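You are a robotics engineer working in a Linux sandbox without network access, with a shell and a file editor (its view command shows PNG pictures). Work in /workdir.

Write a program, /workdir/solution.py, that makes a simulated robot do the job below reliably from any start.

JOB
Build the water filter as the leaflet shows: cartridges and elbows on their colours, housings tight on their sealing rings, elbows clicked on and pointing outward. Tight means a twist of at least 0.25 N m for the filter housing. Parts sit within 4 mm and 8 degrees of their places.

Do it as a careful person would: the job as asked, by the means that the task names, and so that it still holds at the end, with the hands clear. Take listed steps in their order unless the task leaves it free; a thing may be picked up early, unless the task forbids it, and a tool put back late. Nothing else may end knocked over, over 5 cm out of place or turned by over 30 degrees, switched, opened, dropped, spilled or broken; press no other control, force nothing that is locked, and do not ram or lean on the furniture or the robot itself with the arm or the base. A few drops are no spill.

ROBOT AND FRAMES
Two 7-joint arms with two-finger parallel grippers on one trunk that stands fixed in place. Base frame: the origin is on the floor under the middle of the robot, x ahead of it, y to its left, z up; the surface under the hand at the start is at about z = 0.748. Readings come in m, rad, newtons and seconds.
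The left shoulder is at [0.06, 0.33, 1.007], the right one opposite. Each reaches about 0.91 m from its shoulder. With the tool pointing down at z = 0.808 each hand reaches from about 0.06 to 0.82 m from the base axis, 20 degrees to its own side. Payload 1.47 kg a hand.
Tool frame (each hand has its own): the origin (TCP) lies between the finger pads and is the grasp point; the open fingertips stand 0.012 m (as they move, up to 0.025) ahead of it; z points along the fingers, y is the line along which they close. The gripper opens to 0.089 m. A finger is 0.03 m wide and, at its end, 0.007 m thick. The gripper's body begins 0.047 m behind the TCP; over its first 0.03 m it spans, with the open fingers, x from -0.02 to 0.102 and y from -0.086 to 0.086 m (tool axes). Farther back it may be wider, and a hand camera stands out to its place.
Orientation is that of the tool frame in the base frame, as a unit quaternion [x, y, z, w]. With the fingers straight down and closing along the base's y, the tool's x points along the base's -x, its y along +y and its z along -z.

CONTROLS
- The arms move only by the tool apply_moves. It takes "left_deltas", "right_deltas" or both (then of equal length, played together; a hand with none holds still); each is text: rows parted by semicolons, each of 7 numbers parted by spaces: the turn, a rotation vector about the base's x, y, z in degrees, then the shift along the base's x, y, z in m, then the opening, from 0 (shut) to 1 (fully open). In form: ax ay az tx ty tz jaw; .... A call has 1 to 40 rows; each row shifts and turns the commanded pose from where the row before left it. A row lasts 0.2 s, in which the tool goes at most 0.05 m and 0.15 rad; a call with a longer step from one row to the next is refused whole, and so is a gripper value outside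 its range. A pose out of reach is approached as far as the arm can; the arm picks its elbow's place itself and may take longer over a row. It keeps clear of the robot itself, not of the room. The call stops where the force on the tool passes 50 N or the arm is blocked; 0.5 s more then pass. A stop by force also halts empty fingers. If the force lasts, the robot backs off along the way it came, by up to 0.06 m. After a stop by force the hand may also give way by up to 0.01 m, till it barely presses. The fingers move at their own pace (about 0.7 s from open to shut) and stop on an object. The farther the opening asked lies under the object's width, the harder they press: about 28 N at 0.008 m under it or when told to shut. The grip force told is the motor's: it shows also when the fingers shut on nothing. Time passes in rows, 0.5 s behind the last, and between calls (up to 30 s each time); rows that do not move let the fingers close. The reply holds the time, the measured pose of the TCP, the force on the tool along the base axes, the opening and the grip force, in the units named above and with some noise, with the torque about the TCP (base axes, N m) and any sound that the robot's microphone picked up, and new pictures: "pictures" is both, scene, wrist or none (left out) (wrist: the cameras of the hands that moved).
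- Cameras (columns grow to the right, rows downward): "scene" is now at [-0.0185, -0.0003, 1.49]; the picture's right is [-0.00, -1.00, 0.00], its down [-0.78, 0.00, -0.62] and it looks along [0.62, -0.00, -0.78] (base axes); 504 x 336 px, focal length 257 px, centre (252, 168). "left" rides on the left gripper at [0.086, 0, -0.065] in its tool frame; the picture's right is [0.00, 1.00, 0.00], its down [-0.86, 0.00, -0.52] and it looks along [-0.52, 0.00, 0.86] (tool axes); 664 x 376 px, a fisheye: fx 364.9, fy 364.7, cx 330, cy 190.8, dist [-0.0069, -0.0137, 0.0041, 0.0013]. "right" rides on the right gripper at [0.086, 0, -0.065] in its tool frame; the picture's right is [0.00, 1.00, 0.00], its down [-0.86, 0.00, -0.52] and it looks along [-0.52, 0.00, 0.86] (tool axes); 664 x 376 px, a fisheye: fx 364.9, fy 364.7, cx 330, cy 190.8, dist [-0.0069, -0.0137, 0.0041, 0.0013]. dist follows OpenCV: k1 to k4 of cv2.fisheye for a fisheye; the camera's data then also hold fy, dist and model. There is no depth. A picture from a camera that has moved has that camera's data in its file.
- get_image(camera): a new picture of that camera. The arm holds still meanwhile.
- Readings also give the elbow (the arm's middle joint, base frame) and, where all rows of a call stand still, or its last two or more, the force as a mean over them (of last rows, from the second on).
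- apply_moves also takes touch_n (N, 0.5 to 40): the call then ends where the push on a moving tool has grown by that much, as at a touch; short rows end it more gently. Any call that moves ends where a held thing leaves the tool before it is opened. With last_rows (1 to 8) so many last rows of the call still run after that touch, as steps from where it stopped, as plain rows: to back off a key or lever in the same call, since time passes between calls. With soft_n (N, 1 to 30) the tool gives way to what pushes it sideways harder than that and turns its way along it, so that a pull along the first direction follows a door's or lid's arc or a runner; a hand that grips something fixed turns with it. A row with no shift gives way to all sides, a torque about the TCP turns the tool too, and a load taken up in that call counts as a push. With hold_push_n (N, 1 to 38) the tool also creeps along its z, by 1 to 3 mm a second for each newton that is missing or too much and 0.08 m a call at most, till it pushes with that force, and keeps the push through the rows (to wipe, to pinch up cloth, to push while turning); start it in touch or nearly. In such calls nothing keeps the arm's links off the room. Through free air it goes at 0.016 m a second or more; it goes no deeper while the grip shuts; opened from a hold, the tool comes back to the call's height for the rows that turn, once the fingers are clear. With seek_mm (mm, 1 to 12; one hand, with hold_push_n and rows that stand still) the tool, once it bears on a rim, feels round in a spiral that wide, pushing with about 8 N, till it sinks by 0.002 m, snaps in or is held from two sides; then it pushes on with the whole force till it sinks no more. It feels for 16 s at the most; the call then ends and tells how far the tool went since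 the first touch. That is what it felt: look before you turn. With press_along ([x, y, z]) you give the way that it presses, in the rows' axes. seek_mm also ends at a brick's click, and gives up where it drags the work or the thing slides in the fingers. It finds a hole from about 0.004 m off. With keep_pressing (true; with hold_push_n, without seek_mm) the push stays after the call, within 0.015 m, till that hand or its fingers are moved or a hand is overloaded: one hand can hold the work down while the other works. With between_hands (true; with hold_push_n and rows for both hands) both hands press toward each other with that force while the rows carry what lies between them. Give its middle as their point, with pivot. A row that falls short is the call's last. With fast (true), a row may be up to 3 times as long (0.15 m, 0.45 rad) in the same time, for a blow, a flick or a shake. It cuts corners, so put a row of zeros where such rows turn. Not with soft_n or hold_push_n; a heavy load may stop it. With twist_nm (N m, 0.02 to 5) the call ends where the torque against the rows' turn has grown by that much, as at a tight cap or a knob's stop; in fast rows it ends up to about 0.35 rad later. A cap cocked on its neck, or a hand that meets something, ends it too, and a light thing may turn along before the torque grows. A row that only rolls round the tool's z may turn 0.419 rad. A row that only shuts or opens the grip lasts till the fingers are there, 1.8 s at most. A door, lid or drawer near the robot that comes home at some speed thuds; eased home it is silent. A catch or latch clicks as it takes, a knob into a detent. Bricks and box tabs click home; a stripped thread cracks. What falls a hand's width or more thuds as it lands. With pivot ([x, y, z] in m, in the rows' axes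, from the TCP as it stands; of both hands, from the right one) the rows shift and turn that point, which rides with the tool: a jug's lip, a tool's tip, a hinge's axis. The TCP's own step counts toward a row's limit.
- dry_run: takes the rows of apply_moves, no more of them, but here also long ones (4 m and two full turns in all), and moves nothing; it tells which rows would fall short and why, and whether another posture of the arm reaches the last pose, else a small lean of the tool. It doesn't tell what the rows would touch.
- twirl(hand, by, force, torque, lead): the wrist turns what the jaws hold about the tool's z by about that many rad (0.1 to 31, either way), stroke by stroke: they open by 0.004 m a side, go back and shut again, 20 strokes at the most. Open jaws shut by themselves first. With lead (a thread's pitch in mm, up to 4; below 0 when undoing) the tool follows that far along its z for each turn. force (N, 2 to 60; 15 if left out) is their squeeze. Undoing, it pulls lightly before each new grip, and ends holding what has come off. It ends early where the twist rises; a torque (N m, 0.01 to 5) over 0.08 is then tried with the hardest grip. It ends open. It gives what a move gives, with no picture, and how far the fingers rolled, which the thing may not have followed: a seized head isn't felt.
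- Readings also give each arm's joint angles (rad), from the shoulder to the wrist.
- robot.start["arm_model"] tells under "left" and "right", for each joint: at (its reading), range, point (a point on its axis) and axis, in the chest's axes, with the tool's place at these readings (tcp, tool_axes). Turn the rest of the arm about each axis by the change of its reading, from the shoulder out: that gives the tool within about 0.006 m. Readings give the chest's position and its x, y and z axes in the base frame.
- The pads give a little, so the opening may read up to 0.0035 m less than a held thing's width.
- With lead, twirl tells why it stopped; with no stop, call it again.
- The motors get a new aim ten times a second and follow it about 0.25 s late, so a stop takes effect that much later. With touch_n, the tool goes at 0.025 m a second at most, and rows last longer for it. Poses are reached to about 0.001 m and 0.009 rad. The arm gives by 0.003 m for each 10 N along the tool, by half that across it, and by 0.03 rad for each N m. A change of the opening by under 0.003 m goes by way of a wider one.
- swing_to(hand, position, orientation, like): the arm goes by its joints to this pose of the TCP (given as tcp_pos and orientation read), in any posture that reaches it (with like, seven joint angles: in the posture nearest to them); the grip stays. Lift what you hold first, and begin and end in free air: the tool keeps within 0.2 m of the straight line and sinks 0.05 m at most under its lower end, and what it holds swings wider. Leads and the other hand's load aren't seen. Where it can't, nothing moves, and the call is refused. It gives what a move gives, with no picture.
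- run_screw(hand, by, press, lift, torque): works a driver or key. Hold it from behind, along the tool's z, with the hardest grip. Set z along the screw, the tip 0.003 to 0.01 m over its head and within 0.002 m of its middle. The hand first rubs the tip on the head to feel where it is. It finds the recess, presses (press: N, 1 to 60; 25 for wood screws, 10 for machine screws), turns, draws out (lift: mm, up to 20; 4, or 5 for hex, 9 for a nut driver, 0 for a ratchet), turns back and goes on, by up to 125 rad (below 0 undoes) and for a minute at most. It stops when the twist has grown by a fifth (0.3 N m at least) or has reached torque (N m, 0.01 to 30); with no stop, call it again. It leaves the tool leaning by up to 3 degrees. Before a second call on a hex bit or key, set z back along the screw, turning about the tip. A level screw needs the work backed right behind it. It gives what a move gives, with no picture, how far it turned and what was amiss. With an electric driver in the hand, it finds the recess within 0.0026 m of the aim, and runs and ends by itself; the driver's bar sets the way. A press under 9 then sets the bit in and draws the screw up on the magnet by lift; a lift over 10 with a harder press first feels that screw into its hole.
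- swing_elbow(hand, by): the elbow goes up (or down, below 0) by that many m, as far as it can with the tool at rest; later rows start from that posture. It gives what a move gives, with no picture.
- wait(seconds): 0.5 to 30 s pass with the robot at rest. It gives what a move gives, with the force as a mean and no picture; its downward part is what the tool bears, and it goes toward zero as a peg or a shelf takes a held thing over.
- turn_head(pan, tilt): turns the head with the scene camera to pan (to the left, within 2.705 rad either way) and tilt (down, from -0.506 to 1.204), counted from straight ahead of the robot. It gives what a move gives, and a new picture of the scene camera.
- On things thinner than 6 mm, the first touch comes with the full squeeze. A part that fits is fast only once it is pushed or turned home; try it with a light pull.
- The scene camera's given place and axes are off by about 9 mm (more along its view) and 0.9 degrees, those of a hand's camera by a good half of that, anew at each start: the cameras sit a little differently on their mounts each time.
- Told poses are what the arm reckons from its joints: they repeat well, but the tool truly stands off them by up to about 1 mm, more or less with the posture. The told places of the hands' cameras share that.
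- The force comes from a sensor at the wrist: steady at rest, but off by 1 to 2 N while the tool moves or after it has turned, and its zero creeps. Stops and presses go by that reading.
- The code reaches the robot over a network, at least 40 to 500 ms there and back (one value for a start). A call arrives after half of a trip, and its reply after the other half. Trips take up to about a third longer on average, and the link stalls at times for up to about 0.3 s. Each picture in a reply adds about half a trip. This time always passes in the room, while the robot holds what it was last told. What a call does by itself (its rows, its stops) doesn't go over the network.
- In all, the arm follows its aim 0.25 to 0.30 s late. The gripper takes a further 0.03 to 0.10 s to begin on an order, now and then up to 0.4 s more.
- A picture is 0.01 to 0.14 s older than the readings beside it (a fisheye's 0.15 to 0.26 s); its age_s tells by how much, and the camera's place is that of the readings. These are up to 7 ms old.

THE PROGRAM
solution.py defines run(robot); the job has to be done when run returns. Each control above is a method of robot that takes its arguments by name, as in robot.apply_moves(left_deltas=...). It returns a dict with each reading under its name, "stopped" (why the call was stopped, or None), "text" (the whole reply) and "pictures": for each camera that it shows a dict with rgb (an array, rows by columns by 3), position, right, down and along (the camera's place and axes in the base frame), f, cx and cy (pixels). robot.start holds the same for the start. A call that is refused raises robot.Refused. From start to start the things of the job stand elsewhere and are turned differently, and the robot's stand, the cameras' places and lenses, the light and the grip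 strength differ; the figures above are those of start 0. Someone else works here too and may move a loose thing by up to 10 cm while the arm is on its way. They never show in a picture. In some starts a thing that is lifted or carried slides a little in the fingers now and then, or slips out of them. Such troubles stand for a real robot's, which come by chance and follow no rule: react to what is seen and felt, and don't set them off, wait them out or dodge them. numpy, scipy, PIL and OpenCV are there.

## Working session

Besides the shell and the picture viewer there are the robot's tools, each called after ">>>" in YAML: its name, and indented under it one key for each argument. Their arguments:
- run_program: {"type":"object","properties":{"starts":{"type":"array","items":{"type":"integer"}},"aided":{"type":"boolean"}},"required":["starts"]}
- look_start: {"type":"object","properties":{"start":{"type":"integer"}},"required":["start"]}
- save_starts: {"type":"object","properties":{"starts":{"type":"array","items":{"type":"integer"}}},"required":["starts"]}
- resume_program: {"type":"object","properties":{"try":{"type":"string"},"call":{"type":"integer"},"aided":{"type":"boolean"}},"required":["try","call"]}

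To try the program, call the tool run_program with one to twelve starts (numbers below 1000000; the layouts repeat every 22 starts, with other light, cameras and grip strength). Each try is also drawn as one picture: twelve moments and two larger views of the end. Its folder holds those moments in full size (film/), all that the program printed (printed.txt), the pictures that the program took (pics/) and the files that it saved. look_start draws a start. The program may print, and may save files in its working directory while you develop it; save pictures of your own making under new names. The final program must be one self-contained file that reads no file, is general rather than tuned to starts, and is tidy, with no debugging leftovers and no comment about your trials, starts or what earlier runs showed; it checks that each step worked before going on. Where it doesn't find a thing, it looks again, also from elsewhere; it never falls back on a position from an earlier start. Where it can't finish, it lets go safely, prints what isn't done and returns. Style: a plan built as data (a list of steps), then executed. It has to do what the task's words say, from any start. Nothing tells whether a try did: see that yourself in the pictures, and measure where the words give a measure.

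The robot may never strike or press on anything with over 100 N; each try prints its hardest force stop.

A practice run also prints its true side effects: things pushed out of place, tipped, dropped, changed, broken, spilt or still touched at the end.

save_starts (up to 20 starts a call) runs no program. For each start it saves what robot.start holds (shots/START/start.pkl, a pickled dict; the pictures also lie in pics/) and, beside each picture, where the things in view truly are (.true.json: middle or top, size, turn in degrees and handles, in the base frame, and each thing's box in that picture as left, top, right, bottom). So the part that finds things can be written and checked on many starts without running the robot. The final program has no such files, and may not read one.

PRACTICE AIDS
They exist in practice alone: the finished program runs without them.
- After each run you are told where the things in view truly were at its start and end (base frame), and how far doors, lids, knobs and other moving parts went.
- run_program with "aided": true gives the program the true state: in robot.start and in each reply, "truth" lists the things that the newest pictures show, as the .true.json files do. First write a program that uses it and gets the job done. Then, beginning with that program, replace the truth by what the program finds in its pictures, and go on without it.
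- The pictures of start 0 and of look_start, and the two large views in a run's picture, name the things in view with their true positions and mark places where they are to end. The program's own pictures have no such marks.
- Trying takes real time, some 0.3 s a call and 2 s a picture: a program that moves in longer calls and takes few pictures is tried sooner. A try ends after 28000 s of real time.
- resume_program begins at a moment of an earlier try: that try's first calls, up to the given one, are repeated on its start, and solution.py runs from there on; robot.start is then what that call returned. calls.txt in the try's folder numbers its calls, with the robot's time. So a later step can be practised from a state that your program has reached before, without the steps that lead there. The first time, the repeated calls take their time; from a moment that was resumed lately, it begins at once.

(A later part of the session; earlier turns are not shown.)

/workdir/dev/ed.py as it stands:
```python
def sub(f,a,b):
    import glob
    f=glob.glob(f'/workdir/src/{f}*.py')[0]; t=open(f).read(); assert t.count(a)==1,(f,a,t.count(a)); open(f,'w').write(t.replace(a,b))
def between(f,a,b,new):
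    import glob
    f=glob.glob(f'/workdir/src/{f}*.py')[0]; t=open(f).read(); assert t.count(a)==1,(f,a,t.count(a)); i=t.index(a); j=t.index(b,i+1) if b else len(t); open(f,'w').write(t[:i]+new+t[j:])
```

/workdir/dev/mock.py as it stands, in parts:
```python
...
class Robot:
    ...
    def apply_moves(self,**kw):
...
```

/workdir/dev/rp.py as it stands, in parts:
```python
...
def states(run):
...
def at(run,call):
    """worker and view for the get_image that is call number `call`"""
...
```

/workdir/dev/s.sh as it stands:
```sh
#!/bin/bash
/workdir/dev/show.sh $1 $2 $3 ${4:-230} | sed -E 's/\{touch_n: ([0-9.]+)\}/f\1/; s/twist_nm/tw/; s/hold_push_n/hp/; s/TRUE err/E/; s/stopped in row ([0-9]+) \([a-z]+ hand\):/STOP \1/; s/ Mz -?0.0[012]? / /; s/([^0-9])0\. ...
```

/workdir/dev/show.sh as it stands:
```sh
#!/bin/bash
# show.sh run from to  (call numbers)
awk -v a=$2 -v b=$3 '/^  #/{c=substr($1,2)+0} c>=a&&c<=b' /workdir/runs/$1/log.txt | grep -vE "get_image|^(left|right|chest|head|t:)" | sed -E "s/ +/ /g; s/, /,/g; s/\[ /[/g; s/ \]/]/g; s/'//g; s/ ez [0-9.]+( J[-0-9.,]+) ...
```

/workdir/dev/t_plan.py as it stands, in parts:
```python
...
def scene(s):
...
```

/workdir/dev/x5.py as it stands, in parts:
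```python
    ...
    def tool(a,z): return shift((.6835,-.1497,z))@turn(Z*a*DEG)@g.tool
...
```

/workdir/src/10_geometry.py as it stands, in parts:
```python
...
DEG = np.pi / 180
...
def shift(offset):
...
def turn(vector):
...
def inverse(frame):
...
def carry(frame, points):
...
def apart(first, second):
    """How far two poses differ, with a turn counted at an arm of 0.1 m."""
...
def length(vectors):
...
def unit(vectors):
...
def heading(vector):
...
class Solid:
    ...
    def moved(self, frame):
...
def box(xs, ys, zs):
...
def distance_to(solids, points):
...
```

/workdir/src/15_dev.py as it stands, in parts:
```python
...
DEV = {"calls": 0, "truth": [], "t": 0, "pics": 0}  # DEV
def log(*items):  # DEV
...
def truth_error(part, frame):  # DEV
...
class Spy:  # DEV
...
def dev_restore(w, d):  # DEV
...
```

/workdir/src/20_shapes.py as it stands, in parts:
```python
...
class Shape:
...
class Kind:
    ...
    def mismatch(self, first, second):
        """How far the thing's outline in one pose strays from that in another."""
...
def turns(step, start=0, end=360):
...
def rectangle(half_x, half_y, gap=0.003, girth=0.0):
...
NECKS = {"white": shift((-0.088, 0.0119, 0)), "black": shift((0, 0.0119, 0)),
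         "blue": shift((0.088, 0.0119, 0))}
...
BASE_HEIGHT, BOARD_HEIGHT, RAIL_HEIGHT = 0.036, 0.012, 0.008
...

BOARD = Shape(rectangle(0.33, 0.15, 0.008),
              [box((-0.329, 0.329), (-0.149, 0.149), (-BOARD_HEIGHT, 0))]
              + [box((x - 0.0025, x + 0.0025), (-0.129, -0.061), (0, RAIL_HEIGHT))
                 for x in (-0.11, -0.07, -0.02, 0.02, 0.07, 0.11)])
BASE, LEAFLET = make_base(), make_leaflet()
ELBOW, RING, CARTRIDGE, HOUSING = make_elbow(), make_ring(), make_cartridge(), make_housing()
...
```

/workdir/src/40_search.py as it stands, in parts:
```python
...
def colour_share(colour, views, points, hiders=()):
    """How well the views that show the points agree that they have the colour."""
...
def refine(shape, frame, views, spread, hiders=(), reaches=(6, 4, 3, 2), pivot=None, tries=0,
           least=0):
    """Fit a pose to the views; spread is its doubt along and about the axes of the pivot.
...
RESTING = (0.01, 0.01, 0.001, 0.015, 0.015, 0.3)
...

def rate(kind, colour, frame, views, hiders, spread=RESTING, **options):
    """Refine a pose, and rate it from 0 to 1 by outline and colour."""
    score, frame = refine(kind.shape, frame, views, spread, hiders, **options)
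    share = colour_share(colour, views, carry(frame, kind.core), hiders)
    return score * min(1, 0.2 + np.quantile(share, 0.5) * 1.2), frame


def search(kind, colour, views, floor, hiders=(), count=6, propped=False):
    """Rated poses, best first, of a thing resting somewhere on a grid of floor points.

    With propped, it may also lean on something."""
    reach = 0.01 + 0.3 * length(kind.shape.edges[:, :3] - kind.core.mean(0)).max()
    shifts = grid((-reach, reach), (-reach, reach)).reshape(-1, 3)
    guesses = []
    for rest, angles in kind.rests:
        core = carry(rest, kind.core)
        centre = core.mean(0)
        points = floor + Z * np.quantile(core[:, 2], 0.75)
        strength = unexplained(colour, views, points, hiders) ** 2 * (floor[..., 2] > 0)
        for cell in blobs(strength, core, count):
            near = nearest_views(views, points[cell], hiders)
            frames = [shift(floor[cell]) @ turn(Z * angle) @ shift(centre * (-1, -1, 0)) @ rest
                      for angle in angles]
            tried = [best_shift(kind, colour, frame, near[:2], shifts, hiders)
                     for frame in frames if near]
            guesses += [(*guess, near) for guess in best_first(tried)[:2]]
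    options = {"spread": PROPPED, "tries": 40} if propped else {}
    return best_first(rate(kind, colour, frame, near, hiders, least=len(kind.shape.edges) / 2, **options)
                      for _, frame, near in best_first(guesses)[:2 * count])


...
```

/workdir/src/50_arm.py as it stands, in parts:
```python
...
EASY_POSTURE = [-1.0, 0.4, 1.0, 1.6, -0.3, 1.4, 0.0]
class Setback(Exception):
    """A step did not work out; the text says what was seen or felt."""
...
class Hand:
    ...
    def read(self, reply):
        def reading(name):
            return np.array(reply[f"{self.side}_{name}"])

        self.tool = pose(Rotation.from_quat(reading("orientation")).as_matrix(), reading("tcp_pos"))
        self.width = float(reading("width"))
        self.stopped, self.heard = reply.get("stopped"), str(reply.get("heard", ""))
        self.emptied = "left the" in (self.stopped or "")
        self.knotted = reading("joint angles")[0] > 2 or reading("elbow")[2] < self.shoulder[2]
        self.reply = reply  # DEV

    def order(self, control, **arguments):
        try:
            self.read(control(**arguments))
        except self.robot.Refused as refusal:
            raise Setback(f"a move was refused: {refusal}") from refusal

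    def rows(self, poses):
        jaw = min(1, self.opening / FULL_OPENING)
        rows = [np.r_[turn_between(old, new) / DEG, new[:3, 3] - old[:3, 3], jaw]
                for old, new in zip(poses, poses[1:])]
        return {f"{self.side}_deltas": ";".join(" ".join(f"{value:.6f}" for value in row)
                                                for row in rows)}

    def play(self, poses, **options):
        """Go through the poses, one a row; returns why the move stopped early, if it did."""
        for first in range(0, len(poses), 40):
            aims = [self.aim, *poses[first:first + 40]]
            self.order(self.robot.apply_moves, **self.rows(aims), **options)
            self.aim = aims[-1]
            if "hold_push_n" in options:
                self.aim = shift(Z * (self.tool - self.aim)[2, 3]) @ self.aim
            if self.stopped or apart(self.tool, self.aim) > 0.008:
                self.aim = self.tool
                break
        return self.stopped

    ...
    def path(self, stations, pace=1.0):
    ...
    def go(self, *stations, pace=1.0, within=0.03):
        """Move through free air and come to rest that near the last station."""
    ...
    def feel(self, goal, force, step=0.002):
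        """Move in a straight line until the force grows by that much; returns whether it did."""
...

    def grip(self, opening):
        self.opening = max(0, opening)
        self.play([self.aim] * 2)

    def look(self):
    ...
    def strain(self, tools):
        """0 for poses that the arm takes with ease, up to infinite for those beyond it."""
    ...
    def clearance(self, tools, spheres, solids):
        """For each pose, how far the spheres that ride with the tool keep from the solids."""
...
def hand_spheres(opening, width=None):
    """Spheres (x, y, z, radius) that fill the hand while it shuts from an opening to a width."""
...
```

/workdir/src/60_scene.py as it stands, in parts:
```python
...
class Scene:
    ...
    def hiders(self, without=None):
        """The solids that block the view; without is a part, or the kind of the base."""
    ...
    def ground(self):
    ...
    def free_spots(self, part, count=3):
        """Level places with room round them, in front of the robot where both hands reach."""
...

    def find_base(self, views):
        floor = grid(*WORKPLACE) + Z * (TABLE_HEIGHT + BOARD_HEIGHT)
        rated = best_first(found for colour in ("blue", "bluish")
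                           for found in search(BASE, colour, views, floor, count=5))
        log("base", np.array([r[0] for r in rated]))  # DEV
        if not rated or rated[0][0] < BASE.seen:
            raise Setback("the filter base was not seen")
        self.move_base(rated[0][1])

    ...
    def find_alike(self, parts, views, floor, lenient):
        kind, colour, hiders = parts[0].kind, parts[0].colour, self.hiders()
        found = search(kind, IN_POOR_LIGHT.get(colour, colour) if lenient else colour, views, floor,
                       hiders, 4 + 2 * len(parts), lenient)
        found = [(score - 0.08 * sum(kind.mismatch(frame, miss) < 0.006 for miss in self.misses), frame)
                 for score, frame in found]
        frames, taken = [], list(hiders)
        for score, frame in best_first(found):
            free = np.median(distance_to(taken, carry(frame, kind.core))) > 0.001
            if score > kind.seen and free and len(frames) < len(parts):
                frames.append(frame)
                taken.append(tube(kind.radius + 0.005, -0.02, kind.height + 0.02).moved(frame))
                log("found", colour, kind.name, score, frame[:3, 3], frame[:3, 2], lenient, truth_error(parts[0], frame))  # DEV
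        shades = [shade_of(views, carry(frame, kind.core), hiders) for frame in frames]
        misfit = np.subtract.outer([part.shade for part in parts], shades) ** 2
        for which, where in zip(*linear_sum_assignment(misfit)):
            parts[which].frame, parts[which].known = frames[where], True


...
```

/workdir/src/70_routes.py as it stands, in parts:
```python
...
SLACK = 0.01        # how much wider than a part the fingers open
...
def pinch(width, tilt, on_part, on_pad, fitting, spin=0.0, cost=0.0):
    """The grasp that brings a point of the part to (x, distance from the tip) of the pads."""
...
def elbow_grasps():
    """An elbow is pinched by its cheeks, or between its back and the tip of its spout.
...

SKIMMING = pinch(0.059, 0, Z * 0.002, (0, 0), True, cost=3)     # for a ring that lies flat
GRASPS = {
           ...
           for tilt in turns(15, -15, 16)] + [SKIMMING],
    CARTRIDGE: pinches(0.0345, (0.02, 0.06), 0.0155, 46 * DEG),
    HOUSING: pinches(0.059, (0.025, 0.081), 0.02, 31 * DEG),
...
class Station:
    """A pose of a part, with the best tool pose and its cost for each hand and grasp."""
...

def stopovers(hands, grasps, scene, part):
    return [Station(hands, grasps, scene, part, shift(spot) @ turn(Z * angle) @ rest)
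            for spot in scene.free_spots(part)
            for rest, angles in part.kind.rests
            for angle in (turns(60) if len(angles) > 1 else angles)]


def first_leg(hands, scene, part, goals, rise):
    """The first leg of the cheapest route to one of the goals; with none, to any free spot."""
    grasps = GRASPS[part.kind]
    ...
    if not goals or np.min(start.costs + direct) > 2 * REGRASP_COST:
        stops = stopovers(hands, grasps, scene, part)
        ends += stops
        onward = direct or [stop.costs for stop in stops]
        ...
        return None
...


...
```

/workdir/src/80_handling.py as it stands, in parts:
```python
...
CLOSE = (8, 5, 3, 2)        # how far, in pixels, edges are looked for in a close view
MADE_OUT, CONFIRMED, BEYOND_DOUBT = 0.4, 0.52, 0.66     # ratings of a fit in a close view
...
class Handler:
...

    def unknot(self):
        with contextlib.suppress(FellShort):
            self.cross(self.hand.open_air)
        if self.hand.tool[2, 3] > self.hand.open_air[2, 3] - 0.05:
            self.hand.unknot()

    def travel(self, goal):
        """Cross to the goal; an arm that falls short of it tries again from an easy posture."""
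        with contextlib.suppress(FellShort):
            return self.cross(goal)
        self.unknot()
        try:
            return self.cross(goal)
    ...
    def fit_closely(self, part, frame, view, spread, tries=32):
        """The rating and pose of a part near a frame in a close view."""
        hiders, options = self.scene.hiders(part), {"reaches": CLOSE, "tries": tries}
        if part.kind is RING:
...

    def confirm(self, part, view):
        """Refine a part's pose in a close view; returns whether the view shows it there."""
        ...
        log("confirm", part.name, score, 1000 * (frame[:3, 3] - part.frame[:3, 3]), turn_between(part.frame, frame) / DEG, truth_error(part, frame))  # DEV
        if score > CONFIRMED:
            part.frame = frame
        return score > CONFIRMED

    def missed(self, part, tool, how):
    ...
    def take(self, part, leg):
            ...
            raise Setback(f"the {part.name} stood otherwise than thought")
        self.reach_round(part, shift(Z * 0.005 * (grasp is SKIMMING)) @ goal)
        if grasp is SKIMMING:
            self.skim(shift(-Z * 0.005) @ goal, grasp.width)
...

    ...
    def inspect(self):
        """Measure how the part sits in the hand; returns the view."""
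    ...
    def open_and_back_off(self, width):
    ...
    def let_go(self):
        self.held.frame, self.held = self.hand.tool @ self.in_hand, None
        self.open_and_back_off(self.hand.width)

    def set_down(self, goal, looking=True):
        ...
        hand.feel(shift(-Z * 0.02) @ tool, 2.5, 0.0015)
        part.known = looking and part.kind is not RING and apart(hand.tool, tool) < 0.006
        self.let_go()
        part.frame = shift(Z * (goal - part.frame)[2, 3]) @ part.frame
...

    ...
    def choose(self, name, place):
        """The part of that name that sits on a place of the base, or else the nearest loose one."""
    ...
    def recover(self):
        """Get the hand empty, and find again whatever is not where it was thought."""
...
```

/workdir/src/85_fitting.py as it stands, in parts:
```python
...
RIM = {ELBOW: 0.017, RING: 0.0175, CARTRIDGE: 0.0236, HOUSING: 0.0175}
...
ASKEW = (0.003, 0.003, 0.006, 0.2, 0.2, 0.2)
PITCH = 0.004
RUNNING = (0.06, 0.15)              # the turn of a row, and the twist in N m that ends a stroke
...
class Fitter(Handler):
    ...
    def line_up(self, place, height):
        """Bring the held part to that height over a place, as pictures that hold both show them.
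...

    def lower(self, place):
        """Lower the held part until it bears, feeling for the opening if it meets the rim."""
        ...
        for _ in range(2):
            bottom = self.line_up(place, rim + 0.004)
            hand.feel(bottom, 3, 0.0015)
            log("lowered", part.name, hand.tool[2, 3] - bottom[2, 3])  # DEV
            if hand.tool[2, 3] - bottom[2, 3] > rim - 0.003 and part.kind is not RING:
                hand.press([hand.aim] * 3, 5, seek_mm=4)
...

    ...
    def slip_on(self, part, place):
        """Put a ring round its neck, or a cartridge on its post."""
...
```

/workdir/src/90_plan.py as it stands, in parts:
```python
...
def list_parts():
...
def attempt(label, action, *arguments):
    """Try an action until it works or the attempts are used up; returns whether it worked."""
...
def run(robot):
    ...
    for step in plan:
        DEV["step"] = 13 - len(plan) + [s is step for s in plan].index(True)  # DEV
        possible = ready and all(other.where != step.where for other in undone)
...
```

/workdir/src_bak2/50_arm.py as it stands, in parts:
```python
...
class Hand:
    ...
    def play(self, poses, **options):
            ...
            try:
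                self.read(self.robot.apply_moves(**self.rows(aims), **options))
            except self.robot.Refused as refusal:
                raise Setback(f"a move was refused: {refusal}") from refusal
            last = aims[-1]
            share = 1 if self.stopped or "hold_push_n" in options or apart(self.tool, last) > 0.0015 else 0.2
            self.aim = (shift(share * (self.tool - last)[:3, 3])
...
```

View /workdir/dev/a.png

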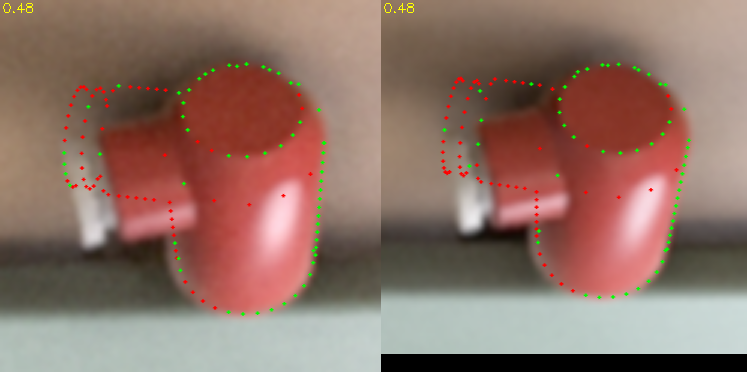

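```bash
cd /workdir && cp -r src src_bak4 && python - <<'EOF'
import sys; sys.path.insert(0,'/workdir/dev')
from ed import *
between('40','def rate(','def search(','''def rate(kind, colour, frame, views, hiders, spread=RESTING, **options):
    """Refine a pose, and rate it from 0 to 1 by its outline and, if one is given, its colour."""
    if kind is ELBOW and abs(frame[2, 2]) < 0.5:    # lying, it may have rolled about its axis
        options["pivot"] = shift(carry(frame, Z * kind.height / 2)) @ turn(Z * heading(frame[:3, 2]))
        spread = np.maximum(spread, (0, 0, 0, 0.25, 0, 0))
    score, frame = refine(kind.shape, frame, views, spread, hiders, **options)
    share = colour_share(colour, views, carry(frame, kind.core), hiders) if colour else 1
    return score * min(1, 0.2 + np.median(share) * 1.2), frame


''')
between('80','        hiders, options = self.scene.hiders(part)','    def confirm(','''        return rate(part.kind, part.colour if part.kind is RING else None, frame, [view],
                    self.scene.hiders(part), spread, reaches=CLOSE, tries=tries)

''')
sub('80','''        if score > CONFIRMED:
            part.frame = frame
        return score > CONFIRMED
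''','''        shown = score > (MADE_OUT if self.scene.times_missed(part.kind, frame) else CONFIRMED)
        if shown:
            part.frame = frame
        return shown
''')
sub('60','''        found = [(score - 0.08 * sum(kind.mismatch(frame, miss) < 0.006 for miss in self.misses), frame)
''','''        found = [(score - 0.08 * max(0, self.times_missed(kind, frame) - 1), frame)
''')
sub('60','''    def find_base(self, views):''','''    def resting_poses(self, part):
        """The poses in which a part can be set down: on a free spot, or a ring on its rack."""
        spots = self.free_spots(part)
        if part.kind is RING:
            return [shift(spot) for spot in spots] + [
                shift(slot) for slot in carry(self.board, RACK)
                if distance_to(self.hiders(part), slot) > 0.04]
        return [shift(spot) @ turn(Z * angle) @ rest for spot in spots for rest, angles in part.kind.rests
                for angle in (turns(60) if len(angles) > 1 else angles)]

    def times_missed(self, kind, frame):
        return sum(kind.mismatch(frame, miss) < 0.006 for miss in self.misses)

    def find_base(self, views):''')
sub('20','''BOARD = Shape(rectangle(0.33, 0.15, 0.008),
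              [box((-0.329, 0.329), (-0.149, 0.149), (-BOARD_HEIGHT, 0))]
              + [box((x - 0.0025, x + 0.0025), (-0.129, -0.061), (0, RAIL_HEIGHT))
                 for x in (-0.11, -0.07, -0.02, 0.02, 0.07, 0.11)])
''','''RACK = [(x, -0.095, RAIL_HEIGHT) for x in (-0.09, 0, 0.09)]     # each ring's place on two rails
BOARD = Shape(rectangle(0.33, 0.15, 0.008),
              [box((-0.329, 0.329), (-0.149, 0.149), (-BOARD_HEIGHT, 0))]
              + [box((x - 0.0025, x + 0.0025), (-0.034, 0.034), (-RAIL_HEIGHT, 0)).moved(shift(slot))
                 for slot in RACK for x in (-0.02, 0.02)])
''')
between('70','def stopovers(','def first_leg(','''def stopovers(hands, grasps, scene, part, away=0.0):
    """The stations at which a part can be set down, at least that far from where it is."""
    return [Station(hands, grasps, scene, part, frame) for frame in scene.resting_poses(part)
            if length(carry(frame, Z * part.kind.height / 2) - part.middle) >= away]


''')
sub('70','stops = stopovers(hands, grasps, scene, part)\n','stops = stopovers(hands, grasps, scene, part, 0 if goals else 0.06)\n')
between('70','SKIMMING = pinch','    CARTRIDGE: pinches','''SKIMMING = [pinch(0.059, tilt, Z * 0.002, (0.011 * np.sign(tilt), 0), True, cost=3 + 20 * abs(tilt))
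            for tilt in turns(10, -10, 11)]     # with the very fingertips, for a ring that lies flat
GRASPS = {
    ELBOW: list(elbow_grasps()),
    RING: [pinch(0.059, tilt, Z * RING.height / 2, (0.015 * tilt, 0.0075 - 0.009 * abs(tilt)), True)
           for tilt in turns(15, -15, 16)] + SKIMMING,
''')
sub('80','(grasp is SKIMMING)) @ goal)\n        if grasp is SKIMMING:','(grasp in SKIMMING)) @ goal)\n        if grasp in SKIMMING:')
sub('80','''        part.known = looking and part.kind is not RING and apart(hand.tool, tool) < 0.006
''','''        part.known = looking and apart(hand.tool, tool) < 0.006
''')
sub('80','''        self.held.frame, self.held = self.hand.tool @ self.in_hand, None
        self.open_and_back_off(self.hand.width)
''','''        part, width = self.held, self.hand.width
        part.frame, self.held = self.hand.tool @ self.in_hand, None
        if abs(part.frame[2, 2]) < 0.5:     # what can roll first comes to rest between the fingers
            self.hand.grip(width + 0.4 * SLACK, rows=7)
        self.open_and_back_off(width)
''')
sub('50','''    def grip(self, opening):
        self.opening = max(0, opening)
        self.play([self.aim] * 2)''','''    def grip(self, opening, rows=2):
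        self.opening = opening
        self.play([self.aim] * rows)''')
between('50','    def unknot(self)','    def grip(','''    def unknot(self):
        """Swing as far as there is a way toward a posture with the joints far from their ends."""
        for share in (1, 0.6, 0.3):
            with contextlib.suppress(self.robot.Refused):
                self.read(self.robot.swing_to(
                    hand=self.side, position=self.open_air[:3, 3].tolist(),
                    orientation=Rotation.from_matrix(self.open_air[:3, :3]).as_quat().tolist(),
                    like=(self.joints + share * (EASY_POSTURE - self.joints)).tolist()))
                self.aim = self.tool
                return

''')
sub('50','''        self.knotted = reading("joint angles")[0] > 2 or''','''        self.knotted = self.joints[0] > 2 or''')
sub('50','''        self.width = float(reading("width"))
''','''        self.width, self.joints = float(reading("width")), reading("joint angles")
''')
between('50','    def order(self','    def rows(','')
sub('50','''            self.order(self.robot.apply_moves, **self.rows(aims), **options)
''','''            try:
                self.read(self.robot.apply_moves(**self.rows(aims), **options))
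            except self.robot.Refused as refusal:
                raise Setback(f"a move was refused: {refusal}") from refusal
''')
sub('85','''            bottom = self.line_up(place, rim + 0.004)
''','''            bottom = self.line_up(place, rim + 0.004)
            if part.kind is RING:
                bottom = self.ease_over(bottom)
''')
sub('85','''    def lower(self, place):''','''    def ease_over(self, bottom):
        """Dip a ring past the rim of its neck; if the rim tips it, move the raised side off the rim."""
        hand, before = self.hand, self.hand.tool @ self.in_hand
        hand.feel(shift(Z * (RIM[RING] - 0.004)) @ bottom, 3, 0.0015)
        self.inspect()
        raised = (before - self.held.frame)[:3, 2] * (1, 1, 0)
        aside = shift(0.0015 * unit(raised) * (length(raised) > 3 * DEG))
        log("ease", raised / DEG)  # DEV
        hand.play([aside @ hand.aim] * 3)
        return aside @ bottom

    def lower(self, place):''')
EOF
cat > dev/x11.py <<'EOF'
_plan=make_plan
def make_plan(): return _plan()[:5]
ATTEMPTS=2
EOF
for s in 24 23 34; do grep -B3 "===== slip on the ring at the white" runs/024_start$s/log.txt | grep get_image; done; sed -i 's/plan = plan\[RESUME\["step"\]:\]/plan = plan[RESUME["step"] + globals().get("SKIP", 0):]/; s/DEV\["step"\] = 13 - len(plan)/DEV["step"] = len(make_plan()) - len(plan)/' src/90_plan.py; echo "SKIP=1" >> dev/x11.py
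python dev/build.py dev/x11.py 024_start24@$(grep -B3 "===== slip on the ring at the white" runs/024_start24/log.txt | grep get_image | tr -dc 0-9)
```

```text
  #76 get_image
  #114 get_image
  #79 get_image
```

>>> resume_program:
  try: "024_start24"
  call: 76
  aided: true

```text
start 24: the program ran to its end; ended at 355 s after 56 calls; force stops 0; side effects: none; picture: runs/025_start24/film.png
truly, at the start (base frame, m): filter base middle [0.67, 0.025, 0.79], turned -89.0 degrees; sealing ring middle [0.523, 0.113, 0.77], turned -89.0 degrees; white filter cartridge middle [0.504, 0.291, 0.8], turned -75.0 degrees; sealing ring middle [0.525, 0.023, 0.77], turned -89.0 degrees; black filter cartridge middle [0.723, 0.251, 0.8], turned 80.0 degrees; sealing ring middle [0.526, -0.067, 0.77], turned -89.0 degrees; blue filter cartridge middle [0.472, 0.41, 0.766], turned 3.0 degrees; filter housing middle [0.619, -0.382, 0.778], turned 0.0 degrees; filter housing middle [0.73, -0.213, 0.809], turned -138.0 degrees; filter housing middle [0.397, -0.22, 0.777], turned -89.0 degrees; red elbow connector middle [0.744, -0.291, 0.776], turned -132.0 degrees; blue elbow connector middle [0.555, 0.257, 0.776], turned -64.0 degrees; green draining board middle [0.62, 0.025, 0.758], turned -89.0 degrees
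truly, at the end (base frame, m): filter base middle [0.67, 0.025, 0.79], turned -89.0 degrees; sealing ring middle [0.681, 0.114, 0.798], turned -167.0 degrees; white filter cartridge middle [0.504, 0.291, 0.8], turned -75.0 degrees; sealing ring middle [0.682, 0.026, 0.798], turned -166.0 degrees; black filter cartridge middle [0.723, 0.251, 0.8], turned 80.0 degrees; sealing ring middle [0.683, -0.062, 0.798], turned -48.0 degrees; blue filter cartridge middle [0.472, 0.41, 0.766], turned 3.0 degrees; filter housing middle [0.619, -0.382, 0.778], turned 0.0 degrees; filter housing middle [0.73, -0.213, 0.809], turned -138.0 degrees; filter housing middle [0.397, -0.22, 0.777], turned -89.0 degrees; red elbow connector middle [0.649, 0.177, 0.816], turned -89.0 degrees; blue elbow connector middle [0.654, -0.126, 0.816], turned -90.0 degrees
The water filter is built.
```

```bash
cd /workdir && dev/s.sh 025_start24 76 140 150 | grep -B2 -A4 "^ease" | cut -c1-135
cat > dev/x12.py <<'EOF'

def run(robot):
    robot=Spy(robot); w=Fitter(robot,list_parts()); DEV['worker']=w; DEV['watch']='ring'; dev_restore(w,RESUME); DEV['step']=2
    ring=w.choose('ring',NECKS['blue']); allg=list(GRASPS[RING]); rp=Scene.resting_poses
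    Scene.resting_poses=lambda s,p:[f for f in rp(s,p) if f[2,3]<.765]
    for g in (1,2,2,0,2):
        GRASPS[RING]=[SKIMMING[g]]; log('=====',g)
        try:
            w.recover()
            leg=first_leg(w.hands,w.scene,ring,[],0); w.take(ring,leg); w.set_down(leg.end@inverse(leg.grasp.tool))
        except Setback as e: log('SETBACK',e)
    globals()['ATTEMPTS']=2; GRASPS[RING]=allg; Scene.resting_poses=rp
    attempt('x',lambda:(w.recover(),w.slip_on(ring,NECKS['blue'])))
EOF
c=$(grep -B3 "===== slip on the ring at the white" runs/024_start36/log.txt | grep get_image | tr -dc 0-9); echo $c; python dev/build.py dev/x12.py 024_start36@$c
```

```text
 #88 l n8 f3 p [.6804,.1136,.8255] F [-.2,-.1,-.4] w .0587 2.9 T[.68,.114,.81] 0/-167
inspect ring .656 [-4.2 -.4 1.9] [-.651 .645 .001] E [-.3 3.9 -1.] at [.68,.114,.811] tilt 0/.7 yaw -167.0
ease [.054 -.695 0.]
 #90 l n3 p [.6805,.1136,.8257] F [-.4,-.1,-.3] w .0587 2.7 T[.68,.114,.811] 0/-167
 #91 l n11 f3 p [.6804,.1138,.8177] F [.4,-.2,.2] w .0587 2.3 TOUCH 7 T[.68,.114,.803] 1/-167
lowered ring .006
 #92 l n2 p [.6802,.1138,.8177] F [.2,.5,-.2] w .0688 .1 T[.681,.114,.798] 0/-167
--
 #106 l n8 f3 p [.6824,.0256,.8238] F [.2,-.2,.2] w .0587 2.5 T[.681,.026,.81] 0/-167
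inspect ring .642 [-1.7 1.2 -.8] [3.4 .5 0.] E [.6 1.2 .6] at [.681,.026,.81] tilt 0/1.3 yaw -167.0
ease [-.4 -1.3 0.]
 #108 l n3 p [.6825,.0256,.824] F [.1,-.1,.1] w .0587 2.3 T[.681,.026,.81] 0/-167
 #109 l n11 f3 p [.6824,.0258,.8198] F [.4,.1,.2] w .0587 2.1 TOUCH 5 T[.681,.026,.806] 0/-167
lowered ring .009
 #110 l n2 p [.6823,.0258,.8197] F [.4,.4,-.1] w .0685 0 T[.682,.026,.798] 0/-166
--
 #125 r n8 f3 p [.684,-.0626,.8258] F [.2,-.2,.0] w .0587 2.4 T[.683,-.063,.81] 0/-48
inspect ring .666 [.275 .024 -.382] [-.621 -.22 .000] E [1.1 .8 2.5] at [.683,-.063,.81] tilt 0/.4 yaw -48.0
ease [-.110 .148 0.]
 #127 r n3 p [.684,-.0626,.8259] F [.1,-.1,-.1] w .0587 2.4 T[.683,-.063,.81] 0/-48
 #128 r n11 f3 p [.684,-.0625,.8179] F [-.3,-.2,.6] w .0587 2.7 TOUCH 8 T[.683,-.063,.802] 0/-48
lowered ring .005
 #129 r n2 p [.684,-.0625,.8179] F [.0,.0,.1] w .0688 0 T[.683,-.062,.798] 0/-48
76
```

>>> resume_program:
  try: "024_start36"
  call: 76
  aided: true

```text
start 36: the program ran to its end; ended at 267 s after 14 calls; force stops 0; side effects: none; picture: runs/026_start36/film.png
truly, at the start (base frame, m): filter base middle [0.711, 0.046, 0.79], turned -91.0 degrees; sealing ring middle [0.568, 0.139, 0.77], turned -91.0 degrees; white filter cartridge middle [0.556, 0.279, 0.8], turned 56.0 degrees; sealing ring middle [0.566, 0.049, 0.77], turned -91.0 degrees; black filter cartridge middle [0.681, 0.345, 0.8], turned 179.0 degrees; sealing ring middle [0.565, -0.041, 0.77], turned -91.0 degrees; blue filter cartridge middle [0.791, 0.251, 0.8], turned -46.0 degrees; filter housing middle [0.543, -0.262, 0.809], turned -5.0 degrees; filter housing middle [0.574, -0.152, 0.809], turned 150.0 degrees; filter housing middle [0.648, -0.251, 0.809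], turned -68.0 degrees; red elbow connector middle [0.669, -0.182, 0.776], turned -169.0 degrees; blue elbow connector middle [0.506, 0.333, 0.764], turned -36.0 degrees; green draining board middle [0.661, 0.047, 0.758], turned -91.0 degrees
truly, at the end (base frame, m): filter base middle [0.711, 0.046, 0.79], turned -91.0 degrees; sealing ring middle [0.568, 0.139, 0.77], turned -91.0 degrees; white filter cartridge middle [0.556, 0.279, 0.8], turned 56.0 degrees; sealing ring middle [0.566, 0.049, 0.77], turned -91.0 degrees; black filter cartridge middle [0.681, 0.345, 0.8], turned 179.0 degrees; sealing ring middle [0.391, -0.099, 0.75], turned -95.0 degrees; blue filter cartridge middle [0.791, 0.251, 0.8], turned -46.0 degrees; filter housing middle [0.543, -0.262, 0.809], turned -5.0 degrees; filter housing middle [0.574, -0.152, 0.809], turned 150.0 degrees; filter housing middle [0.648, -0.251, 0.809], turned -68.0 degrees; red elbow connector middle [0.696, 0.198, 0.816], turned -91.0 degrees; blue elbow connector middle [0.691, -0.105, 0.816], turned -91.0 degrees; green draining board middle [0.661, 0.047, 0.758], turned -91.0 degrees
CRASH AttributeError("'NoneType' object has no attribute 'hand'")
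```

```bash
cd /workdir && dev/s.sh 026_start36 76 240 150 | grep "^leg\|^SET\|^inspect\|^floor\|^===\|^VERIFY\|^ease" | cut -c1-135
python - <<'EOF'
import sys; sys.path.insert(0,'/workdir/dev')
from ed import *
sub('85','''        self.inspect()
        raised = (before - self.held.frame)[:3, 2] * (1, 1, 0)
''','''        _, after = self.fit_closely(self.held, hand.tool @ self.in_hand, hand.look(), TIPPED)
        raised = (before - after)[:3, 2] * (1, 1, 0)
''')
sub('85','log("ease", raised / DEG)','log("ease", _, raised / DEG, truth_error(self.held, after))')
sub('85','''PITCH = 0.004''','''TIPPED = (0.0004, 0.0004, 0.0007, 0.08, 0.08, 0.001)
PITCH = 0.004''')
EOF
cp dev/x11.py dev/x13.py; cat >> dev/x13.py <<'EOF'
_lu=Fitter.line_up; _b=itertools.cycle([(.0015,0),(-.0015,0),(0,.002)])
def lu(self,place,height):
    b=self._lu(place,height); o=shift(b[:3,:2]@next(_b)); self.hand.go(o@self.hand.aim); return o@b
Fitter._lu=_lu; Fitter.line_up=lu
EOF
python dev/build.py dev/x13.py 024_start24@76
```

```text
inspect ring .748 [.598 .770 .05] [.8 -1.6 0.] E [1.2 -.9 .8] at [.391,-.1,.774] tilt 1/1.6 yaw -95.0
===== 2
```

>>> resume_program:
  try: "024_start24"
  call: 76
  aided: true

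```text
start 24: the program ran to its end; ended at 397 s after 78 calls; force stops 0; side effects: none; picture: runs/027_start24/film.png
truly, at the start (base frame, m): filter base middle [0.67, 0.025, 0.79], turned -89.0 degrees; sealing ring middle [0.523, 0.113, 0.77], turned -89.0 degrees; white filter cartridge middle [0.504, 0.291, 0.8], turned -75.0 degrees; sealing ring middle [0.525, 0.023, 0.77], turned -89.0 degrees; black filter cartridge middle [0.723, 0.251, 0.8], turned 80.0 degrees; sealing ring middle [0.526, -0.067, 0.77], turned -89.0 degrees; blue filter cartridge middle [0.472, 0.41, 0.766], turned 3.0 degrees; filter housing middle [0.619, -0.382, 0.778], turned 0.0 degrees; filter housing middle [0.73, -0.213, 0.809], turned -138.0 degrees; filter housing middle [0.397, -0.22, 0.777], turned -89.0 degrees; red elbow connector middle [0.744, -0.291, 0.776], turned -132.0 degrees; blue elbow connector middle [0.555, 0.257, 0.776], turned -64.0 degrees; green draining board middle [0.62, 0.025, 0.758], turned -89.0 degrees
truly, at the end (base frame, m): filter base middle [0.67, 0.025, 0.79], turned -89.0 degrees; sealing ring middle [0.68, 0.113, 0.798], turned -167.0 degrees; white filter cartridge middle [0.504, 0.291, 0.8], turned -75.0 degrees; sealing ring middle [0.682, 0.026, 0.798], turned 134.0 degrees; black filter cartridge middle [0.723, 0.251, 0.8], turned 80.0 degrees; sealing ring middle [0.683, -0.063, 0.798], turned -48.0 degrees; blue filter cartridge middle [0.472, 0.41, 0.766], turned 3.0 degrees; filter housing middle [0.619, -0.382, 0.778], turned 0.0 degrees; filter housing middle [0.73, -0.213, 0.809], turned -138.0 degrees; filter housing middle [0.397, -0.22, 0.777], turned -89.0 degrees; red elbow connector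 middle [0.649, 0.177, 0.816], turned -89.0 degrees; blue elbow connector middle [0.654, -0.126, 0.816], turned -90.0 degrees
slip on the ring at the black neck: the ring was not seen home on its place
The water filter is built.
```

```bash
cd /workdir && dev/s.sh 027_start24 76 240 150 | grep -B1 -A4 "^ease" | cut -c1-135
```

```text
 #89 l n8 f3 p [.6798,.1119,.824] F [.2,.0,.2] w .0587 2.8 T[.68,.113,.81] 0/-167
ease .130 [-.317 .364 -0.] E [.7 -.5 2.2] at [.68,.113,.81] tilt 0/.2 yaw -167.0
 #91 l n3 p [.6798,.1119,.824] F [.1,-.1,.3] w .0587 2.8 T[.68,.113,.81] 0/-167
 #92 l n11 f3 p [.6798,.112,.8202] F [.0,.0,.3] w .0587 2.7 TOUCH 5 T[.68,.113,.807] 1/-167
lowered ring .010
 #93 l n2 p [.6797,.112,.8201] F [-.1,.1,-.3] w .0685 .1 T[.68,.113,.798] 0/-167
--
 #108 l n8 f3 p [.682,.0275,.8257] F [1.2,-2.2,.8] w .0587 2.1 T[.682,.028,.811] 9/-167
ease .098 [1.7 -8.3 0.] E [0. -.9 1.3] at [.682,.028,.811] tilt 10/8.7 yaw -167.0
 #110 l n3 p [.6819,.0264,.825] F [.1,.1,-.2] w .0587 2.7 T[.682,.026,.81] 11/-167
 #111 l n11 f3 p [.6821,.0257,.8207] F [.8,-.9,-.1] w .0587 2.2 TOUCH 6 T[.682,.026,.808] 14/-167
lowered ring .009
 #112 l n2 p [.6821,.0258,.8217] F [.1,-.3,.3] w .0685 0 T[.682,.026,.807] 15/-167
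--
 #128 r n8 f3 p [.6754,.0186,.8287] F [.4,.9,-.5] w .0587 2.5 TOUCH 7 T[.683,.024,.813] 4/134
ease .812 [-3.9 1. 0.] E [.6 -0. 1.7] at [.683,.024,.813] tilt 4/4.1 yaw 134.0
 #130 r n3 p [.6746,.019,.8295] F [-.3,.1,.0] w .0587 2.9 T[.683,.025,.814] 4/134
 #131 r n13 f3 p [.6742,.0197,.8222] F [.4,.2,.6] w .0587 1.8 TOUCH 7 T[.682,.025,.808] 4/134
lowered ring .009
 #132 r n2 p [.6742,.0196,.8221] F [.3,.0,.1] w .0685 0 T[.682,.026,.798] 0/134
--
 #147 r n8 f3 p [.685,-.0619,.8255] F [-.5,-.2,.3] w .0587 2.8 T[.684,-.062,.81] 5/-48
ease .634 [-4.8 -2.9 0.] E [.7 .3 2.5] at [.684,-.062,.81] tilt 5/5.5 yaw -48.0
 #149 r n3 p [.6838,-.062,.8256] F [.1,-.1,.2] w .0587 2.5 T[.683,-.062,.81] 5/-48
 #150 r n11 f3 p [.6845,-.0625,.8181] F [-.3,-.1,.6] w .0587 2.1 TOUCH 8 T[.684,-.063,.803] 5/-48
lowered ring .006
 #151 r n2 p [.6845,-.0625,.8181] F [.2,.0,.0] w .0688 .1 T[.683,-.063,.798] 0/-48
```

```bash
cd /workdir && python - <<'EOF'
import sys; sys.path.insert(0,'/workdir/dev')
from ed import *
sub('85','(RIM[RING] - 0.004)) @ bottom, 3, 0.0015)','(RIM[RING] - 0.001)) @ bottom, 3, 0.0015)')
sub('85','(length(raised) > 3 * DEG)','(length(raised) > 2 * DEG)')
EOF
python dev/build.py dev/x13.py 024_start24@76
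```

```text
(no output)
```

>>> resume_program:
  try: "024_start24"
  call: 76
  aided: true

```text
start 24: the program ran to its end; ended at 406 s after 78 calls; force stops 0; side effects: none; picture: runs/028_start24/film.png
truly, at the start (base frame, m): filter base middle [0.67, 0.025, 0.79], turned -89.0 degrees; sealing ring middle [0.523, 0.113, 0.77], turned -89.0 degrees; white filter cartridge middle [0.504, 0.291, 0.8], turned -75.0 degrees; sealing ring middle [0.525, 0.023, 0.77], turned -89.0 degrees; black filter cartridge middle [0.723, 0.251, 0.8], turned 80.0 degrees; sealing ring middle [0.526, -0.067, 0.77], turned -89.0 degrees; blue filter cartridge middle [0.472, 0.41, 0.766], turned 3.0 degrees; filter housing middle [0.619, -0.382, 0.778], turned 0.0 degrees; filter housing middle [0.73, -0.213, 0.809], turned -138.0 degrees; filter housing middle [0.397, -0.22, 0.777], turned -89.0 degrees; red elbow connector middle [0.744, -0.291, 0.776], turned -132.0 degrees; blue elbow connector middle [0.555, 0.257, 0.776], turned -64.0 degrees; green draining board middle [0.62, 0.025, 0.758], turned -89.0 degrees
truly, at the end (base frame, m): filter base middle [0.67, 0.025, 0.79], turned -89.0 degrees; sealing ring middle [0.68, 0.114, 0.798], turned -167.0 degrees; white filter cartridge middle [0.504, 0.291, 0.8], turned -75.0 degrees; sealing ring middle [0.684, -0.063, 0.807], turned 159.0 degrees; black filter cartridge middle [0.723, 0.251, 0.8], turned 80.0 degrees; sealing ring middle [0.527, -0.067, 0.77], turned -89.0 degrees; blue filter cartridge middle [0.472, 0.41, 0.766], turned 3.0 degrees; filter housing middle [0.619, -0.382, 0.778], turned 0.0 degrees; filter housing middle [0.73, -0.213, 0.809], turned -138.0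 degrees; filter housing middle [0.397, -0.22, 0.777], turned -89.0 degrees; red elbow connector middle [0.649, 0.177, 0.816], turned -89.0 degrees; blue elbow connector middle [0.654, -0.126, 0.816], turned -90.0 degrees
slip on the ring at the black neck: the ring was not seen home on its place
slip on the ring at the black neck: the ring was not seen home on its place
Not done: slip on the ring at the black neck
```

```bash
cd /workdir && dev/s.sh 028_start24 76 240 150 | grep -A4 "^ease" | cut -c1-135;  cat >> dev/x12.py <<'EOF'
_so=stopovers
def stopovers(h,g,s,p,away=0): return _so(h,g,s,p)
EOF
python dev/build.py dev/x12.py 024_start36@76
```

```text
ease .708 [-.288 -.179 0.] E [.1 -.8 1.] at [.681,.114,.814] tilt 0/.3 yaw -167.0
 #91 l n3 p [.6803,.1136,.8274] F [.1,-.2,.0] w .0587 2.3 T[.681,.114,.814] 0/-167
 #92 l n13 f3 p [.6798,.1136,.8192] F [.3,.0,.5] w .0587 2.7 TOUCH 9 T[.68,.113,.805] 0/-167
lowered ring .008
 #93 l n2 p [.6798,.1136,.8191] F [.1,.2,-.3] w .0685 0 T[.68,.114,.798] 0/-167
--
ease .721 [1. -4. 0.] E [-.2 -.8 1.5] at [.682,.028,.813] tilt 5/4.0 yaw -167.0
 #110 l n3 p [.6821,.026,.8285] F [.0,.0,-.3] w .0587 2.3 T[.682,.027,.813] 5/-167
 #111 l n13 f3 p [.6821,.0253,.8217] F [.0,.0,-.1] w .0587 1.7 TOUCH 7 T[.682,.027,.808] 17/-167
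lowered ring .009
 #112 l n2 p [.6822,.0254,.8221] F [.1,.0,.0] w .0688 .1 T[.682,.026,.807] 18/-167
--
ease .842 [.737 .378 0.] E [.4 .1 .8] at [.68,.025,.814] tilt 1/.8 yaw 45.0
 #130 l n3 p [.6766,.0311,.8298] F [1.2,.6,1.6] w .0587 2.4 T[.68,.025,.814] 1/45
 #131 l n13 f3 p [.6765,.0313,.8278] F [.8,-.1,-.1] w .0587 1.9 TOUCH 3 T[.68,.025,.813] 1/45
lowered ring .014
 #132 l n2 p [.6762,.0311,.828] F [.1,-.1,-.2] w .0685 0 T[.681,.025,.808] 19/46
--
ease .791 [-.999 .427 0.] E [-.4 -.2 1.5] at [.685,-.062,.813] tilt 2/1.5 yaw 158.0
 #149 l n3 p [.6775,-.0582,.8299] F [-.4,.2,-.1] w .0585 1.7 T[.685,-.062,.813] 2/158
 #150 l n13 f3 p [.6776,-.0588,.8211] F [.9,-.6,-.1] w .0585 1.2 TOUCH 8 T[.684,-.063,.808] 19/159
lowered ring .007
 #151 l n2 p [.6775,-.0585,.8216] F [.2,.0,-.2] w .0685 0 T[.684,-.063,.807] 19/159
```

>>> resume_program:
  try: "024_start36"
  call: 76
  aided: true

```text
start 36: the program ran to its end; ended at 267 s after 14 calls; force stops 0; side effects: none; picture: runs/029_start36/film.png
truly, at the start (base frame, m): filter base middle [0.711, 0.046, 0.79], turned -91.0 degrees; sealing ring middle [0.568, 0.139, 0.77], turned -91.0 degrees; white filter cartridge middle [0.556, 0.279, 0.8], turned 56.0 degrees; sealing ring middle [0.566, 0.049, 0.77], turned -91.0 degrees; black filter cartridge middle [0.681, 0.345, 0.8], turned 179.0 degrees; sealing ring middle [0.565, -0.041, 0.77], turned -91.0 degrees; blue filter cartridge middle [0.791, 0.251, 0.8], turned -46.0 degrees; filter housing middle [0.543, -0.262, 0.809], turned -5.0 degrees; filter housing middle [0.574, -0.152, 0.809], turned 150.0 degrees; filter housing middle [0.648, -0.251, 0.809], turned -68.0 degrees; red elbow connector middle [0.669, -0.182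, 0.776], turned -169.0 degrees; blue elbow connector middle [0.506, 0.333, 0.764], turned -36.0 degrees; green draining board middle [0.661, 0.047, 0.758], turned -91.0 degrees
truly, at the end (base frame, m): filter base middle [0.711, 0.046, 0.79], turned -91.0 degrees; sealing ring middle [0.568, 0.139, 0.77], turned -91.0 degrees; white filter cartridge middle [0.556, 0.279, 0.8], turned 56.0 degrees; sealing ring middle [0.566, 0.049, 0.77], turned -91.0 degrees; black filter cartridge middle [0.681, 0.345, 0.8], turned 179.0 degrees; sealing ring middle [0.392, -0.099, 0.75], turned -91.0 degrees; blue filter cartridge middle [0.791, 0.251, 0.8], turned -46.0 degrees; filter housing middle [0.543, -0.262, 0.809], turned -5.0 degrees; filter housing middle [0.574, -0.152, 0.809], turned 150.0 degrees; filter housing middle [0.648, -0.251, 0.809], turned -68.0 degrees; red elbow connector middle [0.696, 0.198, 0.816], turned -91.0 degrees; blue elbow connector middle [0.691, -0.105, 0.816], turned -91.0 degrees; green draining board middle [0.661, 0.047, 0.758], turned -91.0 degrees
CRASH AttributeError("'NoneType' object has no attribute 'hand'")
```

```bash
cd /workdir && dev/s.sh 029_start36 76 240 150 | grep "^leg\|^SET\|^inspect\|^floor\|^===\|^VERIFY\|^ease" | cut -c1-135
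```

```text
inspect ring .748 [.307 .842 .196] [.4 -1.4 0.] E [1.1 -1.1 .7] at [.391,-.101,.774] tilt 1/1.4 yaw -91.0
===== 2
```

```bash
cd /workdir && python - <<'EOF'
import sys; sys.path.insert(0,'/workdir/dev')
from ed import *
between('85','        hand, before = self.hand, self.hand.tool @ self.in_hand','    def lower(','''        hand = self.hand
        for dip in (0.001, 0.003):
            hand.feel(shift(Z * (RIM[RING] - dip)) @ bottom, 3, 0.0015)
            before = hand.tool @ self.in_hand
            _, after = self.fit_closely(self.held, before, hand.look(), TIPPED)
            self.in_hand, raised = inverse(hand.tool) @ after, (before - after)[:3, 2] * (1, 1, 0)
            log("ease", _, raised / DEG, truth_error(self.held, after))  # DEV
            if length(raised) > 2 * DEG:
                aside = shift(0.0015 * unit(raised))
                hand.play([aside @ hand.aim] * 3)
                bottom = aside @ bottom
        return bottom

''')
EOF
cd dev; python - <<'EOF'
from rp import *
import S
c=states('029_start36')[-1]['calls']; w,v=at('029_start36',c); sc=w.scene; p=w.held; p.frame=shift((.392,-.099,.748))
print([f[:3,3]*1000 for f in sc.resting_poses(p)])
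for g in SKIMMING:
    tools=np.array([p.frame@turn(Z*s)@g.tool for s in turns(60)]); h=w.hands[1]
    print(h.strain(tools),1000*h.clearance(tools,hand_spheres(.069,.059),sc.ground()))
print(w.hand.tool@w.in_hand*1000)
EOF
cd ..; dev/s.sh 029_start36 85 92
```

```text
[array([392.,   0., 748.]), array([ 392., -100.,  748.]), array([392., 100., 748.]), array([564.5, -41.2, 768. ])]
[0.  0.1 0.1 0.5 inf 0.1] [-2.4 -2.4 -2.4 -2.4 -2.4 -2.4]
[0.  0.  0.1 inf inf 0.1] [2. 2. 2. 2. 2. 2.]
[0.1 0.  0.1 inf inf 0.2] [-2.4 -2.4 -2.4 -2.4 -2.4 -2.4]
[[1000.     0.8   -1.3  392.2]
 [  -0.8 1000.    -0.7 -101.4]
 [   1.3    0.7 1000.   772.7]
 [   0.     0.     0.  1000. ]]
 #85 r n19 p [.392,-.1022,.7906] F [.0,-.2,-.2] w .0588 3 T[.391,-.101,.774] 1/-91
inspect ring .748 [.307 .842 .196] [.4 -1.4 0.] E [1.1 -1.1 .7] at [.391,-.101,.774] tilt 1/1.4 yaw -91.0
 #87 r n5 p [.3917,-.1004,.7741] F [.1,-.2,-.2] w .0588 3.5 T[.391,-.099,.757] 1/-91
 #88 r n21 f2.5 p [.3921,-.1001,.7693] F [-.3,.2,.1] w .0588 2.5 TOUCH 6 T[.392,-.099,.753] 1/-91
 #89 r n2 p [.3921,-.1009,.7694] F [.1,.2,.2] w .0688 .1 T[.392,-.099,.75] 0/-91
 #90 r n7 p [.3917,-.1017,.8143] F [-.1,.1,-.1] w .0688 .1 T[.392,-.099,.75] 0/-91
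===== 2
Traceback (most recent call last):
 File "solution.py",line 1957,in run
 try: _run(robot)
 ~~~~^^^^^^^
 File "solution.py",line 1945,in run
 leg=first_leg(w.hands,w.scene,ring,[],0); w.take(ring,leg); w.set_down(leg.end@inverse(leg.grasp.tool))
 ~~~~~~^^^^^^^^^^
 File "solution.py",line 1460,in take
 self.use(leg.hand)
 ^^^^^^^^
AttributeError: NoneType object has no attribute hand
```

```bash
cd /workdir && python - <<'EOF'
import sys; sys.path.insert(0,'/workdir/dev')
from ed import *
sub('70','(0.011 * np.sign(tilt), 0)','(-0.011 * np.sign(tilt), 0)')
EOF
python dev/build.py dev/x12.py 024_start36@76
```

```text
(no output)
```

>>> resume_program:
  try: "024_start36"
  call: 76
  aided: true

```text
start 36: the program ran to its end; ended at 498 s after 115 calls; force stops 0; side effects: none; picture: runs/030_start36/film.png
truly, at the start (base frame, m): filter base middle [0.711, 0.046, 0.79], turned -91.0 degrees; sealing ring middle [0.568, 0.139, 0.77], turned -91.0 degrees; white filter cartridge middle [0.556, 0.279, 0.8], turned 56.0 degrees; sealing ring middle [0.566, 0.049, 0.77], turned -91.0 degrees; black filter cartridge middle [0.681, 0.345, 0.8], turned 179.0 degrees; sealing ring middle [0.565, -0.041, 0.77], turned -91.0 degrees; blue filter cartridge middle [0.791, 0.251, 0.8], turned -46.0 degrees; filter housing middle [0.543, -0.262, 0.809], turned -5.0 degrees; filter housing middle [0.574, -0.152, 0.809], turned 150.0 degrees; filter housing middle [0.648, -0.251, 0.809], turned -68.0 degrees; red elbow connector middle [0.669, -0.182, 0.776], turned -169.0 degrees; blue elbow connector middle [0.506, 0.333, 0.764], turned -36.0 degrees; green draining board middle [0.661, 0.047, 0.758], turned -91.0 degrees
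truly, at the end (base frame, m): filter base middle [0.711, 0.046, 0.79], turned -91.0 degrees; sealing ring middle [0.568, 0.139, 0.77], turned -91.0 degrees; white filter cartridge middle [0.556, 0.279, 0.8], turned 56.0 degrees; sealing ring middle [0.566, 0.049, 0.77], turned -91.0 degrees; black filter cartridge middle [0.681, 0.345, 0.8], turned 179.0 degrees; sealing ring middle [0.563, -0.04, 0.77], turned -135.0 degrees; blue filter cartridge middle [0.791, 0.251, 0.8], turned -46.0 degrees; filter housing middle [0.543, -0.262, 0.809], turned -5.0 degrees; filter housing middle [0.574, -0.152, 0.809], turned 150.0 degrees; filter housing middle [0.648, -0.251, 0.809], turned -68.0 degrees; red elbow connector middle [0.696, 0.198, 0.816], turned -91.0 degrees; blue elbow connector middle [0.691, -0.105, 0.816], turned -91.0 degrees; green draining board middle [0.661, 0.047, 0.758], turned -91.0 degrees; water filter leaflet middle [0.965, -0.047, 0.881], turned -92.0 degrees
x: the ring sits too far askew in the fingers
x: the ring was not made out between the fingers
```

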